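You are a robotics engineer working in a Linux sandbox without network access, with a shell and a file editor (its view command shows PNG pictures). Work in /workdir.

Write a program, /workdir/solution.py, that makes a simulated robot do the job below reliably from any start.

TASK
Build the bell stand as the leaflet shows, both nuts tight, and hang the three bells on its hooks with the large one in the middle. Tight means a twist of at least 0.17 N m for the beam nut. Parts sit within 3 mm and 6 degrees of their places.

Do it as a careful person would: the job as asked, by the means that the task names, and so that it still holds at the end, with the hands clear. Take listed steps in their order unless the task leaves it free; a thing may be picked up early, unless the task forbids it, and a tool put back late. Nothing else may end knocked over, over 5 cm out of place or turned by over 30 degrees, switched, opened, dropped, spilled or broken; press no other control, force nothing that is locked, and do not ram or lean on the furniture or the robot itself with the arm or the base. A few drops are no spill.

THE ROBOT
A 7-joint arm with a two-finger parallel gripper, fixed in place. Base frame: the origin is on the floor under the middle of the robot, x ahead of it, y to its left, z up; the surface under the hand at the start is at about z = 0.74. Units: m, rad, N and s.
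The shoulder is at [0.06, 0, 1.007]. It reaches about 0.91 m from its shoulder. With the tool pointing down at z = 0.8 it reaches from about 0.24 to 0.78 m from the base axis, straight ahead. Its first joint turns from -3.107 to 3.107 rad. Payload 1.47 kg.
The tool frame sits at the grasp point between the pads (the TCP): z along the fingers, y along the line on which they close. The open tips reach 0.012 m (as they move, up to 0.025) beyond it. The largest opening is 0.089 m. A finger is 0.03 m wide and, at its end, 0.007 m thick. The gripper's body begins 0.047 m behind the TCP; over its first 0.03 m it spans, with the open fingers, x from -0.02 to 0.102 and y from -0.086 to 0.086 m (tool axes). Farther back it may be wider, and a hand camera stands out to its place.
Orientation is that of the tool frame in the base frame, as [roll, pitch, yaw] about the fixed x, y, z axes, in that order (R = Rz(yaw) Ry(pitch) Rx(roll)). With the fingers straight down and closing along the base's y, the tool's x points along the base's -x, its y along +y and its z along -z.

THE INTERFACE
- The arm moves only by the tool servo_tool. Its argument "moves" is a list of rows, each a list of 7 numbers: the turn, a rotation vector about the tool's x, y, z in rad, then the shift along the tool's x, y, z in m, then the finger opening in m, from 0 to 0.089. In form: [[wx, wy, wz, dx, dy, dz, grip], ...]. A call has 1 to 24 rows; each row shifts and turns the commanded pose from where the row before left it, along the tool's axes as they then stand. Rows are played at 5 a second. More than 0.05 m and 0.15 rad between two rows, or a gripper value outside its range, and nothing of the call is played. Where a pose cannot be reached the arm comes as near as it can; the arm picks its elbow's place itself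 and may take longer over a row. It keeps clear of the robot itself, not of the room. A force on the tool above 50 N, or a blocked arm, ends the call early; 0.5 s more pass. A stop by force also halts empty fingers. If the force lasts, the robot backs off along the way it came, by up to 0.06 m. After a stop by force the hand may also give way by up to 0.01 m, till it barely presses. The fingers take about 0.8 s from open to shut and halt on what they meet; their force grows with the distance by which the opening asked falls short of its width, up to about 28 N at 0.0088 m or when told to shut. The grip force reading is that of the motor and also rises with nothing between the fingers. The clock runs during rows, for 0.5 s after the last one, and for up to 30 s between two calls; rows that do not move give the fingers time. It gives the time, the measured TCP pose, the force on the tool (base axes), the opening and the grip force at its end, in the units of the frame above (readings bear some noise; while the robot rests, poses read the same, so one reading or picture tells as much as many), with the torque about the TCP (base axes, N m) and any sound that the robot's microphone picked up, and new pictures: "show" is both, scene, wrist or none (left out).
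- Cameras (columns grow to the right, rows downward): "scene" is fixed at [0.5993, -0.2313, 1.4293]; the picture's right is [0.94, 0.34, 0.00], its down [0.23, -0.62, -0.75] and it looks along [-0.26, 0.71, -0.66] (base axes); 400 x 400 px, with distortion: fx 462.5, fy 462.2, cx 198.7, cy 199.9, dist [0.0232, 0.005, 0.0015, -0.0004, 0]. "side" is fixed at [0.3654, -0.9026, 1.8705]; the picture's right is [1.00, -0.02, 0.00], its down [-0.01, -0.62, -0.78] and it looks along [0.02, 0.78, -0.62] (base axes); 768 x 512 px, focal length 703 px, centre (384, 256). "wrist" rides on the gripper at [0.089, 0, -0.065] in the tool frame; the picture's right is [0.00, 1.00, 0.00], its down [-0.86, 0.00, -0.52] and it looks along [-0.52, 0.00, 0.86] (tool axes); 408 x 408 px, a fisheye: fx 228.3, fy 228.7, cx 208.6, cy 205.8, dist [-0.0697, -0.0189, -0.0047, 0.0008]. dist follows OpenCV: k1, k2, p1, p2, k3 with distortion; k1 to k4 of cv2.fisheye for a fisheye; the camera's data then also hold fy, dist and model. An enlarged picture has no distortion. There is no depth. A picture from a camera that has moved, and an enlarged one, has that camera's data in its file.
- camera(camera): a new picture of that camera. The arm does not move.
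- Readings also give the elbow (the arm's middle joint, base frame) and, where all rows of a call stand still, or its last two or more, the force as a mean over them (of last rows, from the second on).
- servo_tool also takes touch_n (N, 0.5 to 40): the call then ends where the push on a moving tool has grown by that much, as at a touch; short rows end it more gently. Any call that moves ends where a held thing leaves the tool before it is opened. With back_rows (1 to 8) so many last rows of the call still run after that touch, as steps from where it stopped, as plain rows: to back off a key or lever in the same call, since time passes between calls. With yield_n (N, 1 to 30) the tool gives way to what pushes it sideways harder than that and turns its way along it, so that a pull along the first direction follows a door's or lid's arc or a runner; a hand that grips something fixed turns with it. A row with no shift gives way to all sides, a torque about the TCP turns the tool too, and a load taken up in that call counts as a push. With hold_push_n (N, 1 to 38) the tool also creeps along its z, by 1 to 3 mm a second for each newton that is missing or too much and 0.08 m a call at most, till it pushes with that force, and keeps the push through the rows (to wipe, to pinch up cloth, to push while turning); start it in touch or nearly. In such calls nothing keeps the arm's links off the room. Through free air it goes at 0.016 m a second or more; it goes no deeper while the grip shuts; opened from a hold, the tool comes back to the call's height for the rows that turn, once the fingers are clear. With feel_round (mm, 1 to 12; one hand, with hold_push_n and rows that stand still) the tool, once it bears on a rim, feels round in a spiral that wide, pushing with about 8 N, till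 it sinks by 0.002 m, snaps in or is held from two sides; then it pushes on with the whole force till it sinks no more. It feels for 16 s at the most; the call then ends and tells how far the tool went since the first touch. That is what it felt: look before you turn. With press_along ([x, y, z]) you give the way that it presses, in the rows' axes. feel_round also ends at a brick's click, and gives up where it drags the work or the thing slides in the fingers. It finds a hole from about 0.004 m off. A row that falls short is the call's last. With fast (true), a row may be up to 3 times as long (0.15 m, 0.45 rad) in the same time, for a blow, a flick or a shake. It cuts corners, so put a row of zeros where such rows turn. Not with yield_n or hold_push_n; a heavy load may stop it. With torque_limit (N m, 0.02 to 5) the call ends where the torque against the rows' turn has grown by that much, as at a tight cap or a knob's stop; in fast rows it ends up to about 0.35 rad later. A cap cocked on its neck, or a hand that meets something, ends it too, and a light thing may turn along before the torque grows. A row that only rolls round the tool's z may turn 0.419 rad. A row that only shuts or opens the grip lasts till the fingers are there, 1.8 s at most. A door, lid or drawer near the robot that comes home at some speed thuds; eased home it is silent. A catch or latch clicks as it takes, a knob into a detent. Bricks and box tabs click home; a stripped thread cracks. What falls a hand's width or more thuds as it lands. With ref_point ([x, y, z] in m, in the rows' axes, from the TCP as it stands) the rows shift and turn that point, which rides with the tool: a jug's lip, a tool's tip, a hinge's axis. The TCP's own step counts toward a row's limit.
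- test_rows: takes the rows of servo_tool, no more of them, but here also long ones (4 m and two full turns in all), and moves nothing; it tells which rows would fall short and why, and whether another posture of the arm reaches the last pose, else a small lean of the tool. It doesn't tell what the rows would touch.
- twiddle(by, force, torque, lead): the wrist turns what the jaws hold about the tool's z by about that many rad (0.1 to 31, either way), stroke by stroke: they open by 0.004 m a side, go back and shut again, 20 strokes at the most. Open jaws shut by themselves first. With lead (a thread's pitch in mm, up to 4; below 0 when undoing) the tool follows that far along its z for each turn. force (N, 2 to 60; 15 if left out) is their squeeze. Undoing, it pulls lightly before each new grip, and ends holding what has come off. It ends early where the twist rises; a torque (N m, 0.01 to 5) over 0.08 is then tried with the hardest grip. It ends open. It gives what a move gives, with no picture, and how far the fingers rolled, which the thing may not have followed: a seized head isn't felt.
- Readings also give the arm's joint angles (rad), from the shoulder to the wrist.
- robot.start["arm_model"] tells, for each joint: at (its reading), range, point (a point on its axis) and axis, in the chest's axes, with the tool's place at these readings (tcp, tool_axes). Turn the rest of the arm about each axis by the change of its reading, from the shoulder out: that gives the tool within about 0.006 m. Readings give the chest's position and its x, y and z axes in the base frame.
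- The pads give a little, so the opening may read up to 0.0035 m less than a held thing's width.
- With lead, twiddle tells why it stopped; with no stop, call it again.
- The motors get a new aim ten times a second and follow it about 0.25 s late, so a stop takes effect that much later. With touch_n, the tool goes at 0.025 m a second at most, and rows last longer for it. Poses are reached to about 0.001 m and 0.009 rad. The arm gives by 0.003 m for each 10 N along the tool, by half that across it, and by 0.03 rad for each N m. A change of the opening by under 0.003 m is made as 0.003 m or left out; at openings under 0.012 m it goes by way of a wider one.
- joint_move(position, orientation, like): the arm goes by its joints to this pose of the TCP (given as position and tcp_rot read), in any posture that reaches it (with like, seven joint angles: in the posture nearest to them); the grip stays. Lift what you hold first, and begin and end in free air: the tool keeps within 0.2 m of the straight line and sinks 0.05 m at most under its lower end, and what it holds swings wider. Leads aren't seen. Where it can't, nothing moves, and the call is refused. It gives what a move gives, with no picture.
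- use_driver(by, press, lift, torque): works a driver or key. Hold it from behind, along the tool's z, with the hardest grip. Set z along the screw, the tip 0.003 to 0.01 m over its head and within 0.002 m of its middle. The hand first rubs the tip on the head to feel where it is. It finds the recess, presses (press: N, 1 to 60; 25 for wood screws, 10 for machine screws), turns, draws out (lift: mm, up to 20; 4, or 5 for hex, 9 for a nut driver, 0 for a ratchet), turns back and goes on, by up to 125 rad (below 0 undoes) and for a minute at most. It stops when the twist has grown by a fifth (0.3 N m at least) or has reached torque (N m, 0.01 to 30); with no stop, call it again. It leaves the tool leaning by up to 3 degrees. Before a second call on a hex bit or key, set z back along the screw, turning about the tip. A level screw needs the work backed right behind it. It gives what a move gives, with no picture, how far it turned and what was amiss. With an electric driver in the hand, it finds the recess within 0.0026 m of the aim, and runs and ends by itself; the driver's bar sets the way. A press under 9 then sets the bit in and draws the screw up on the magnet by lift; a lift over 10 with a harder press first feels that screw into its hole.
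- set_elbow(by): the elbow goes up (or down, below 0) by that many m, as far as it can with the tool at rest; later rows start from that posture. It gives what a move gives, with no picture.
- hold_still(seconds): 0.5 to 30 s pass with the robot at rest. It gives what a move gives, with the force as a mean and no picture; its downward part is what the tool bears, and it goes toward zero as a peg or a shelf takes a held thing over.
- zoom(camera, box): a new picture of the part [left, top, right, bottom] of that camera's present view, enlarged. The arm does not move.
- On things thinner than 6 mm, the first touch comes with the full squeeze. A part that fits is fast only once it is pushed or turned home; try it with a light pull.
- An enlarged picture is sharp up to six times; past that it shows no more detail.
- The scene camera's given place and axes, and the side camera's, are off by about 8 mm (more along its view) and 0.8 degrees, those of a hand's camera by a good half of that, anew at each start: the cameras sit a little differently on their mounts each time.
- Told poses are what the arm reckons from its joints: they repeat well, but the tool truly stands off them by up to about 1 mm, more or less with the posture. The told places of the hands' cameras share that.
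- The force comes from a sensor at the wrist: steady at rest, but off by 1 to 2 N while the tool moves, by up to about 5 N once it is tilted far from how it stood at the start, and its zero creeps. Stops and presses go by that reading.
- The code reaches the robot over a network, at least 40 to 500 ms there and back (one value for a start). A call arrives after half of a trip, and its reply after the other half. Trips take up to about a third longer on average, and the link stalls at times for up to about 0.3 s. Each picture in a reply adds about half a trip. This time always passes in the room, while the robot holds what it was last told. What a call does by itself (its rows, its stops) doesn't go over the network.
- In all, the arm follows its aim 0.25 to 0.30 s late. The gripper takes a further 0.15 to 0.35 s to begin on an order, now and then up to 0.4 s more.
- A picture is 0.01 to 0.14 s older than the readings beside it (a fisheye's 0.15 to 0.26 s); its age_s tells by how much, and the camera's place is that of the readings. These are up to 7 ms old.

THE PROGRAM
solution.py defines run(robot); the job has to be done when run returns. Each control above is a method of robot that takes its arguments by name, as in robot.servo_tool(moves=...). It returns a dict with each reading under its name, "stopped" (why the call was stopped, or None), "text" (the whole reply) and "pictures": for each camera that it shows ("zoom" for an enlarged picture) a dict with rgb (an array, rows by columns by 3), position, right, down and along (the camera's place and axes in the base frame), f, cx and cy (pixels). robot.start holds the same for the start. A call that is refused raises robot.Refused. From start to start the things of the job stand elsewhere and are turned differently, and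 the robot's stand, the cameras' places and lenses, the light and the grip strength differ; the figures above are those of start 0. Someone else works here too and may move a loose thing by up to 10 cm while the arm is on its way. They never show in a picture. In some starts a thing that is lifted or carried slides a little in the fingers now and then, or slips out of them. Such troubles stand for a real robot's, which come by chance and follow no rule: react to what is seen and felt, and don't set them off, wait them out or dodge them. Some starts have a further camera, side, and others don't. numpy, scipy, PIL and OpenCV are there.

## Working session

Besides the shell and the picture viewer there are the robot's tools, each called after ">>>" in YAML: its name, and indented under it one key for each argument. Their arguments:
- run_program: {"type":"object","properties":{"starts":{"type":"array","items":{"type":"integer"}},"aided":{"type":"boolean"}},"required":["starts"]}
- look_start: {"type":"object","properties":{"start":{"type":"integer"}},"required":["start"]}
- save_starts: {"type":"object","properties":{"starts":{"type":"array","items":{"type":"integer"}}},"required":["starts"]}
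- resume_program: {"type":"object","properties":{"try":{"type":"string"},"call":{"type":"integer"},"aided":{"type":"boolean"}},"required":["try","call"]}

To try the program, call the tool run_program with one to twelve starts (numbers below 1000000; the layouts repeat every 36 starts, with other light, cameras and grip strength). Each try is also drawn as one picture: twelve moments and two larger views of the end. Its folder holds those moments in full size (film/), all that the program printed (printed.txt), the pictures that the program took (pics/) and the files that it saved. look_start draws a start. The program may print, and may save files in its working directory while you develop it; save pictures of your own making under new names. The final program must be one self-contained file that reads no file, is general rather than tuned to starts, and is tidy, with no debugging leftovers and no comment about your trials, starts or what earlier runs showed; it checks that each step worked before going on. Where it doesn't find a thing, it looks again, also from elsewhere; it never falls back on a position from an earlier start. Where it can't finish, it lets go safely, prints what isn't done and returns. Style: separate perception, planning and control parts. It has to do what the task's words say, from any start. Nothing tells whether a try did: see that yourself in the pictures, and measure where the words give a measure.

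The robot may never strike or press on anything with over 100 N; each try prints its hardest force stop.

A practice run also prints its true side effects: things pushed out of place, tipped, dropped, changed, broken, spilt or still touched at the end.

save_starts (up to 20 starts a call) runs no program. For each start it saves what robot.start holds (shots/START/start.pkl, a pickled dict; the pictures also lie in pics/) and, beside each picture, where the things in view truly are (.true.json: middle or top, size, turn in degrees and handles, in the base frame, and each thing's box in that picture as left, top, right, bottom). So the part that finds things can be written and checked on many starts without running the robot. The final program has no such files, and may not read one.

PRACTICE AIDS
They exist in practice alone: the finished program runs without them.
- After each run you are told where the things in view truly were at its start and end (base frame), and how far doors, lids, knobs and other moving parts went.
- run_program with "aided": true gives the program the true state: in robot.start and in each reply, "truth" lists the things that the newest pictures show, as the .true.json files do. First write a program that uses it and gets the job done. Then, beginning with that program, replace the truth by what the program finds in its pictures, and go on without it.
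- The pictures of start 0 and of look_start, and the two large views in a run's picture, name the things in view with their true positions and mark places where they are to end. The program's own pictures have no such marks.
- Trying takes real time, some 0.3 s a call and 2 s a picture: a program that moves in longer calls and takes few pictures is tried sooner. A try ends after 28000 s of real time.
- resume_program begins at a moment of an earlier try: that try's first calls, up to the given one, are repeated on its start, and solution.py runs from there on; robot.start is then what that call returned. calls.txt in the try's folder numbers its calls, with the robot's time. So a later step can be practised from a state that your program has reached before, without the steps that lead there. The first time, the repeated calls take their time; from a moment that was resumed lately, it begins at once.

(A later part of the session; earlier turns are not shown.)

View /workdir/tmp/a.png

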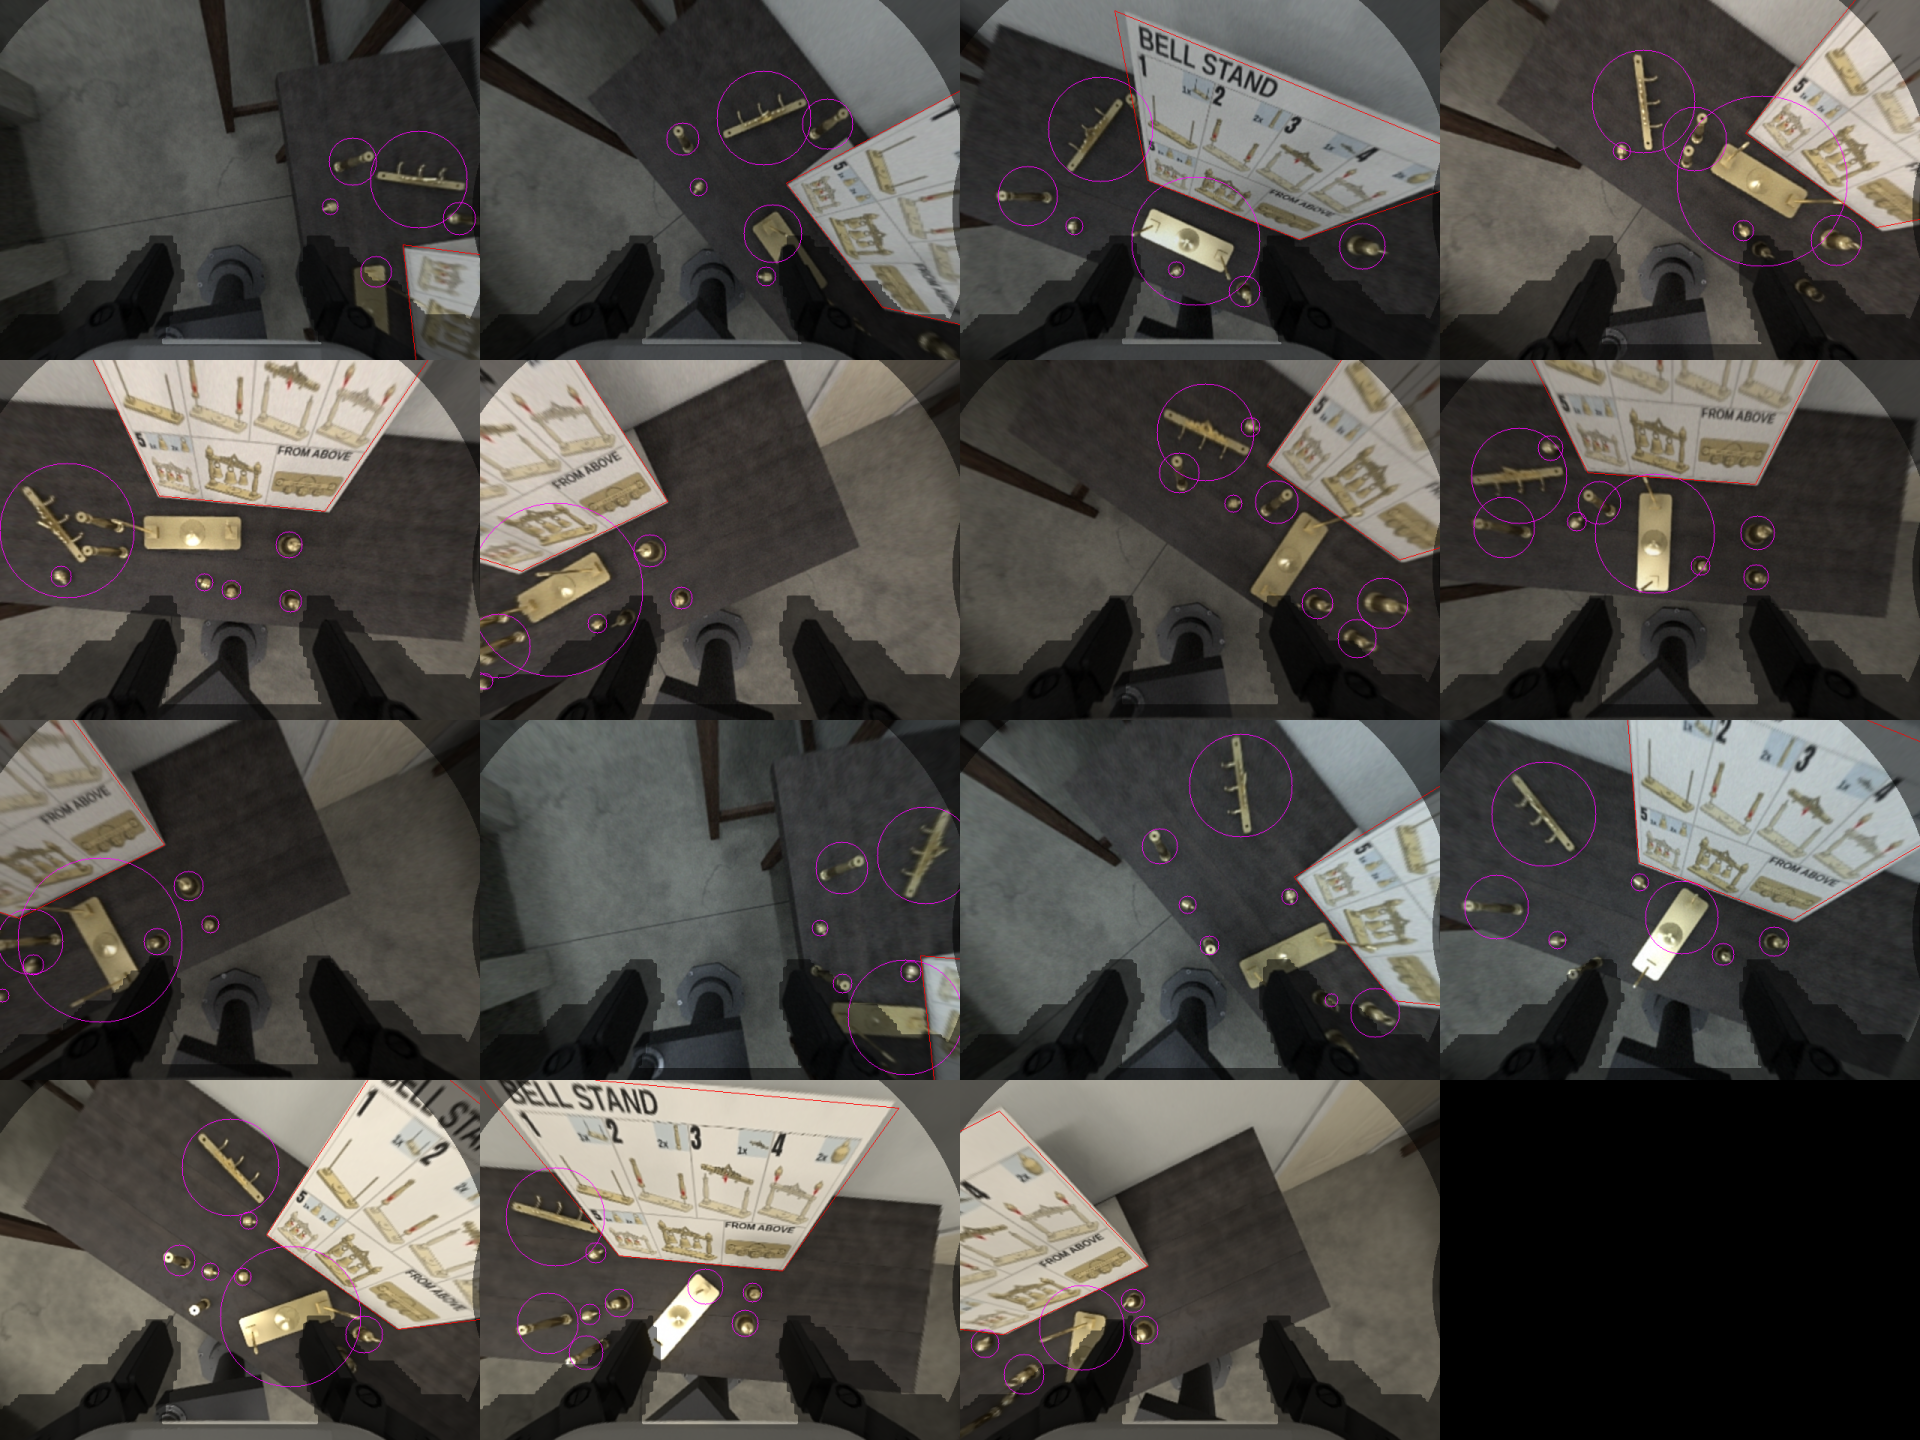

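```bash
cd /workdir && ls -la . src tools tmp runs && wc -l src/*
```

```text
.:
total 48
drwxr-xr-x  9 agent agent 4096 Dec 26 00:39 .
drwxr-xr-x 22 root  root  4096 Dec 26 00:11 ..
drwxr-xr-x  2 agent agent 4096 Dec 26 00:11 pics
drwxr-xr-x 17 agent agent 4096 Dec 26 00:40 runs
drwxr-xr-x 28 agent agent 4096 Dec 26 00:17 shots
-rw-r--r--  1 agent agent 5584 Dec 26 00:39 solution.py
drwxr-xr-x  2 agent agent 4096 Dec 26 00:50 src
drwxr-xr-x  3 agent agent 4096 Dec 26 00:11 start0
drwxr-xr-x  2 agent agent 4096 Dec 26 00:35 tmp
drwxr-xr-x  2 agent agent 4096 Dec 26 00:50 tools

runs:
total 68
drwxr-xr-x 17 agent agent 4096 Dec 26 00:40 .
drwxr-xr-x  9 agent agent 4096 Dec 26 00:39 ..
drwxr-xr-x  4 agent agent 4096 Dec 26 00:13 001_start0
drwxr-xr-x  4 agent agent 4096 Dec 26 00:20 004_start0
drwxr-xr-x  4 agent agent 4096 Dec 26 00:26 005_start0
drwxr-xr-x  4 agent agent 4096 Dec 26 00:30 006_start8
drwxr-xr-x  4 agent agent 4096 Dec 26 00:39 007_start1
drwxr-xr-x  4 agent agent 4096 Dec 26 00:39 007_start11
drwxr-xr-x  4 agent agent 4096 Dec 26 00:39 007_start12
drwxr-xr-x  4 agent agent 4096 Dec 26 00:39 007_start15
drwxr-xr-x  4 agent agent 4096 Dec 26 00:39 007_start16
drwxr-xr-x  4 agent agent 4096 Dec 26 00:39 007_start5
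drwxr-xr-x  4 agent agent 4096 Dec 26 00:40 008_start1
drwxr-xr-x  4 agent agent 4096 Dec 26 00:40 008_start11
drwxr-xr-x  4 agent agent 4096 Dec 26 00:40 008_start12
drwxr-xr-x  4 agent agent 4096 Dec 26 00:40 008_start15
drwxr-xr-x  4 agent agent 4096 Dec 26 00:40 008_start5

src:
total 48
drwxr-xr-x 2 agent agent  4096 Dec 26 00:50 .
drwxr-xr-x 9 agent agent  4096 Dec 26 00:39 ..
-rw-r--r-- 1 agent agent  2413 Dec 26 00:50 10_head.py
-rw-r--r-- 1 agent agent  9570 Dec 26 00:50 20_models.py
-rw-r--r-- 1 agent agent 23406 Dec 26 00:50 30_perception.py

tmp:
total 4552
drwxr-xr-x 2 agent agent    4096 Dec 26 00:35 .
drwxr-xr-x 9 agent agent    4096 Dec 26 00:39 ..
-rw-r--r-- 1 agent agent    2054 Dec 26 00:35 X.pkl
-rw-r--r-- 1 agent agent 3376630 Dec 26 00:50 a.png
-rw-r--r-- 1 agent agent 1229539 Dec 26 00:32 b.png
-rw-r--r-- 1 agent agent    5480 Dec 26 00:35 eng.py
-rw-r--r-- 1 agent agent    4233 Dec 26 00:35 fitshape.py
-rw-r--r-- 1 agent agent    2416 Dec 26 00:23 kin0.py
-rw-r--r-- 1 agent agent    2720 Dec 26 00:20 lib0.py
-rw-r--r-- 1 agent agent    5136 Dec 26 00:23 lib1.py
-rw-r--r-- 1 agent agent    1272 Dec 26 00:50 t.py

tools:
total 20
drwxr-xr-x 2 agent agent 4096 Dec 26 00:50 .
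drwxr-xr-x 9 agent agent 4096 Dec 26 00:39 ..
-rw-r--r-- 1 agent agent  885 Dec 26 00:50 load.py
-rw-r--r-- 1 agent agent  679 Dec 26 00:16 mont.py
-rw-r--r-- 1 agent agent  920 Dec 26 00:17 summ.py
   86 src/10_head.py
  209 src/20_models.py
  460 src/30_perception.py
  755 total
```

```bash
cd /workdir && cat src/10_head.py src/20_models.py
```

```text
"""Build the brass bell stand and hang its three bells.

The program has five parts:
  models      the shapes of the parts, the leaflet and the hand
  perception  finds the parts in the hand camera's pictures and calibrates that camera
  planning    chooses grasps, places and paths that are in reach and clear
  control     moves the arm and the fingers
  job         the leaflet's steps, each checked before the next one begins

Poses are 4 x 4 matrices in the base frame. Units are m, rad and N unless marked as mm.
"""
import itertools
from collections import namedtuple

import cv2
import numpy as np
from scipy.optimize import least_squares
from scipy.spatial import ConvexHull, cKDTree
from scipy.spatial.transform import Rotation

MM = 1e-3
DEG = np.pi / 180
X, Y, Z = np.eye(3)


class Trouble(Exception):
    """A step did not work out; it may be tried again."""


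def frame(rotation=None, origin=(0, 0, 0)):
    pose = np.eye(4)
    if rotation is not None:
        pose[:3, :3] = rotation
    pose[:3, 3] = origin
    return pose


def shift(offset):
    return frame(None, offset)


def spin(rotvec, about=(0, 0, 0)):
    """The turn by a rotation vector about a point."""
    rotation = Rotation.from_rotvec(rotvec).as_matrix()
    return frame(rotation, about - rotation @ about)


def inverse(pose):
    return frame(pose[:3, :3].T, -pose[:3, :3].T @ pose[:3, 3])


def apply(pose, points):
    return np.asarray(points) @ pose[:3, :3].T + pose[:3, 3]


def unit(vector):
    return vector / np.linalg.norm(vector)


def heading(angle):
    return np.array([np.cos(angle), np.sin(angle), 0.0])


def azimuth(vector):
    return np.arctan2(vector[1], vector[0])


def angle_between(a, b):
    return np.arctan2(np.linalg.norm(np.cross(a, b)), a @ b)


def turn_between(a, b):
    """The rotation vector, in base axes, that turns pose a's axes into pose b's."""
    return Rotation.from_matrix(b[:3, :3] @ a[:3, :3].T).as_rotvec()


def blend(a, b, share):
    """The pose so far along the straight way from a to b."""
    origin = a[:3, 3]
    return shift(share * (b[:3, 3] - origin)) @ spin(share * turn_between(a, b), origin) @ a


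def hand_pose(point, bearing, lean=0.0):
    """The tool at a point, fingers down, its x on a bearing, the fingers then leant toward that."""
    ahead = heading(bearing)
    return frame(np.column_stack([ahead, np.cross(-Z, ahead), -Z]), point) @ spin(lean * Y)
# ======================================================================================
# Models
# ======================================================================================

ROD_OFFSET, ROD_TOP, PLATE_TOP, BLOCK_TOP = 95 * MM, 146 * MM, 12 * MM, 22 * MM
PILLAR_HEIGHT, BEAM_HEIGHT = 104 * MM, 10 * MM
HOOK_SPACING = 55 * MM
RING_RADIUS, WIRE_RADIUS = 10.9 * MM, 2 * MM
RING_HEIGHT = {"small bell": 47.3 * MM, "large bell": 57.9 * MM}
BELLS = tuple(RING_HEIGHT)
KIT = {"base": 1, "pillar": 2, "beam": 1, "nut": 2, "small bell": 2, "large bell": 1}


def lathe(profile, x=0.0, sides=32):
    """Convex slices of a turned part with a (radius, height) profile."""
    a = np.linspace(0, 2 * np.pi, sides, endpoint=False)
    rings = [np.column_stack([x + r * np.cos(a), r * np.sin(a), np.full(sides, z)])
             for r, z in profile]
    return [np.vstack(pair) for pair in zip(rings, rings[1:])]


def slab(half_x, half_y, corner, bottom, top, x=0.0):
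    """A flat bar with rounded corners."""
    a = np.linspace(0, np.pi / 2, 6)
    arc = np.column_stack([half_x - corner * (1 - np.cos(a)), half_y - corner * (1 - np.sin(a))])
    rim = np.vstack([arc * signs for signs in itertools.product((1, -1), repeat=2)]) + (x, 0)
    return [np.vstack([np.column_stack([rim, np.full(len(rim), z)]) for z in (bottom, top)])]


def wire(path, side, closed=False):
    """Round wire along a path that lies square to the direction side."""
    path = np.array(path, float)
    along = np.roll(path, -1, 0) - np.roll(path, 1, 0) if closed else np.gradient(path, axis=0)
    a = np.linspace(0, 2 * np.pi, 14, endpoint=False)[:, None]
    rings = [p + WIRE_RADIUS / MM * (np.cos(a) * side + np.sin(a) * np.cross(unit(d), side))
             for p, d in zip(path, along)]
    return [np.vstack(pair) for pair in zip(rings, rings[1:] + (rings[:1] if closed else []))]


def ball(centre, radius, count=60):
    k = np.arange(count) + 0.5
    z, a = 1 - 2 * k / count, k * np.pi * (3 - 5 ** 0.5)
    r = np.sqrt(1 - z * z)
    return [centre + radius * np.column_stack([r * np.cos(a), r * np.sin(a), z])]


def crest(outline):
    """A piece of the beam's crest with an (x, z) outline."""
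    return [np.array([(x, y, z) for x, z in outline for y in (-2.1, 2.1)])]


def base_pieces():
    """Of the plate only the top is modelled: its dark sides do not show against the table."""
    pieces = slab(118, 39, 10, PLATE_TOP / MM - 0.2, PLATE_TOP / MM)
    pieces += lathe([(28, 12), (28, 13.5), (4, 20)])
    for x in (-ROD_OFFSET / MM, ROD_OFFSET / MM):
        pieces += slab(14, 14, 0.5, PLATE_TOP / MM, BLOCK_TOP / MM, x)
        pieces += lathe([(2.9, z) for z in np.linspace(22, 144.5, 5)] + [(1.8, 146)], x, 16)
    return pieces


def beam_pieces():
    pieces = [piece for x in (-73, 0, 73) for piece in slab(37, 8.9, 6.2, 0, 9.7, x)]
    pieces += slab(80, 8.9, 0.1, 0, 9.7) + crest([(-7.2, 34.3), (7.2, 34.3), (0, 43.9)])
    a = np.linspace(0, np.pi, 13)
    for x, z, r in [(0, 21, 15), (22, 12.9, 11), (38, 12.5, 8.3), (49.7, 11.5, 6.7)]:
        for centre in {x, -x}:
            arc = list(zip(centre + r * np.cos(a), z + r * np.sin(a)))
            pieces += crest(arc + [(centre - r, 9.7), (centre + r, 9.7)])
    hook = [(-9, 6.5), (-23.2, 2.9), (-31, 2.8), (-35.7, 5.7), (-38.5, 7.9)]
    for x in (-HOOK_SPACING / MM, 0, HOOK_SPACING / MM):
        pieces += wire([(x, y, z) for y, z in hook], X) + ball(np.array([x, *hook[-1]]), 2.7)
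    return pieces


def bell_pieces(profile, kind):
    a = np.linspace(0, 2 * np.pi, 24, endpoint=False)
    ring = RING_RADIUS * np.column_stack([np.cos(a), 0 * a, np.sin(a)]) + RING_HEIGHT[kind] * Z
    return lathe(profile) + wire(ring / MM, Y, closed=True)


def surface_points(pieces, spacing=3.5 * MM):
    """Evenly spread points on a set of convex pieces."""
    points = []
    for piece in pieces:
        triangles = piece[ConvexHull(piece).simplices]
        steps = np.ceil(np.linalg.norm(np.ptp(triangles, axis=1), axis=1) / spacing).astype(int)
        for n in np.unique(steps):
            mix = np.array([(i, j, n - i - j) for i in range(n + 1) for j in range(n + 1 - i)]) / n
            points.append((mix @ triangles[steps == n]).reshape(-1, 3))
    points = np.vstack(points)
    outermost_first = points[np.argsort(-np.linalg.norm(points - points.mean(0), axis=1))]
    cells = np.round(outermost_first / spacing).astype(int)
    return outermost_first[np.unique(cells, axis=0, return_index=True)[1]]


class Shape:
    """A part as a union of convex pieces (in mm), with z up when it stands.

    rests lists the ways it can lie on a table: (tip angle about y, roll about its own z
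    before that, the turn about the vertical after which it looks the same, search step).
    """

    def __init__(self, pieces, rests):
        pieces = [piece * MM for piece in pieces]
        self.vertices = np.vstack(pieces)
        ends = np.cumsum([0] + [len(piece) for piece in pieces])
        self.spans = list(zip(ends, ends[1:]))
        self.points = surface_points(pieces)
        self.centre = (self.vertices.min(0) + self.vertices.max(0)) / 2
        self.radius = np.linalg.norm(self.vertices - self.centre, axis=1).max()
        self.rests = []
        for tip, roll, period, step in rests:
            pose = spin(tip * DEG * Y) @ spin(roll * DEG * Z)
            drop = apply(pose, self.vertices)[:, 2].min() if tip else 0.0
            pose = shift(-apply(pose, self.centre) * (1, 1, 0) - drop * Z) @ pose
            self.rests += [spin(a * DEG * Z) @ pose for a in range(0, period, step)]


BELL_RESTS = [(0, 0, 180, 15), (106, 90, 360, 15), (102, 45, 360, 15), (102, -45, 360, 15),
              (99, 0, 360, 15)]
SHAPES = {
    "base": Shape(base_pieces(), [(0, 0, 180, 4)]),
    "beam": Shape(beam_pieces(), [(0, 0, 360, 4)]),
    "pillar": Shape(lathe([(13.5, 0), (13.5, 5), (9, 9), (9.5, 11), (6.8, 15), (10.4, 24),
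                           (10.4, 54), (6.7, 84.5), (8.9, 90), (6.4, 93.3), (9.5, 99.6),
                           (9.5, 104)]), [(0, 0, 1, 1), (92.3, 0, 360, 8)]),
    "nut": Shape(lathe([(9, 0), (9, 3), (12.5, 5.3), (12.3, 17), (8.9, 20.4), (4.3, 23.9),
                        (4.8, 28.3), (0.5, 34)]), [(0, 0, 1, 1), (92, 0, 360, 12)]),
    "small bell": Shape(bell_pieces([(20, 0), (20, 3), (16, 6.5), (13.2, 26.3), (11.6, 31),
                                     (10.3, 32.8), (5, 35.5)], "small bell"), BELL_RESTS),
    "large bell": Shape(bell_pieces([(26, 0), (26, 3), (21.3, 8.5), (17.2, 34.1), (14.9, 41),
                                     (13, 43.2), (6, 46.1)], "large bell"), BELL_RESTS),
}


class Part:
    """One thing of the kit. It is loose on the table, or has a seat on the base."""

    def __init__(self, kind, pose):
        self.kind, self.shape, self.pose = kind, SHAPES[kind], pose
        self.seat = None

    @property
    def centre(self):
        return apply(self.pose, self.shape.centre)

    @property
    def upright(self):
        return self.pose[2, 2] > np.cos(20 * DEG)


class Solid:
    """A convex body, as the planes of its faces."""

    def __init__(self, corners):
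        planes = np.unique(ConvexHull(corners).equations.round(6), axis=0)
        self.normals, self.offsets = planes[:, :3], planes[:, 3]

    def distance(self, points):
        """A lower bound of each point's distance from the body."""
        return (points @ self.normals.T + self.offsets).max(-1)

    def hides(self, eye, points):
        """Whether the body is in the line of sight from the eye to each point."""
        start, rate = self.normals @ eye + self.offsets, (points - eye) @ self.normals.T
        with np.errstate(divide="ignore", invalid="ignore"):
            crossing = -start / rate
        enter = np.where(rate < 0, crossing, 0).max(1).clip(0)
        leave = np.where(rate >= 0, crossing, 1).min(1).clip(None, 1)
        return enter < leave


LEAFLET_WIDTH, LEAFLET_DEPTH, LEAFLET_HEIGHT, LEAFLET_LEAN = 0.42, 0.193, 0.265, 0.14


def leaflet_solid(pose, margin=0.0):
    """The propped-up leaflet. Its frame is at the middle of its front edge, x toward the back."""
    side = [(-margin, 0), (LEAFLET_LEAN - margin, LEAFLET_HEIGHT + margin),
            (LEAFLET_DEPTH + margin, LEAFLET_HEIGHT + margin), (LEAFLET_DEPTH + margin, 0)]
    half = LEAFLET_WIDTH / 2 + margin
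    return Solid(apply(pose, [(x, y, z) for x, z in side for y in (-half, half)]))


OPEN = 0.089


def fingertip(opening):
    """How far the fingers reach beyond the TCP; their links swing as they close."""
    return np.sqrt(0.055 ** 2 - (0.0355 - (OPEN - opening) / 2) ** 2) - 0.030


def hand_boxes(opening):
    """Boxes round the hand in the tool frame, as (box, low or high corner, axis)."""
    tip, y = fingertip(opening) / MM, opening / 2 / MM
    finger = [[(-15, y, tip - 37), (15, y + 7, tip)],
              [(-15, y + 2, tip - 37), (15, y + 12.5, tip - 10)],
              [(-16, y + 3, tip - 50), (16, y + 22, tip - 32)],
              [(-16, y + 3, tip - 68), (16, y + 36, tip - 46)],
              [(-8, 30, -88), (8, min(y + 50, 87), tip - 55)]]
    other = [[(x0, -y1, z0), (x1, -y0, z1)] for (x0, y0, z0), (x1, y1, z1) in finger]
    body = [[(-25, -52, -85), (25, 52, -47)], [(-38, -52, -155), (38, 52, -85)],
            [(-56, -18, -120), (-30, 18, -68)]]
    camera = [[(30, -7, -125), (75, 7, -80)], [(64, -18, -98), (112, 18, -50)]]
    return np.array(finger + other + body + camera) * MM


def box_corners(boxes):
    return np.stack([boxes[:, pick, (0, 1, 2)] for pick in itertools.product((0, 1), repeat=3)], 1)
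```

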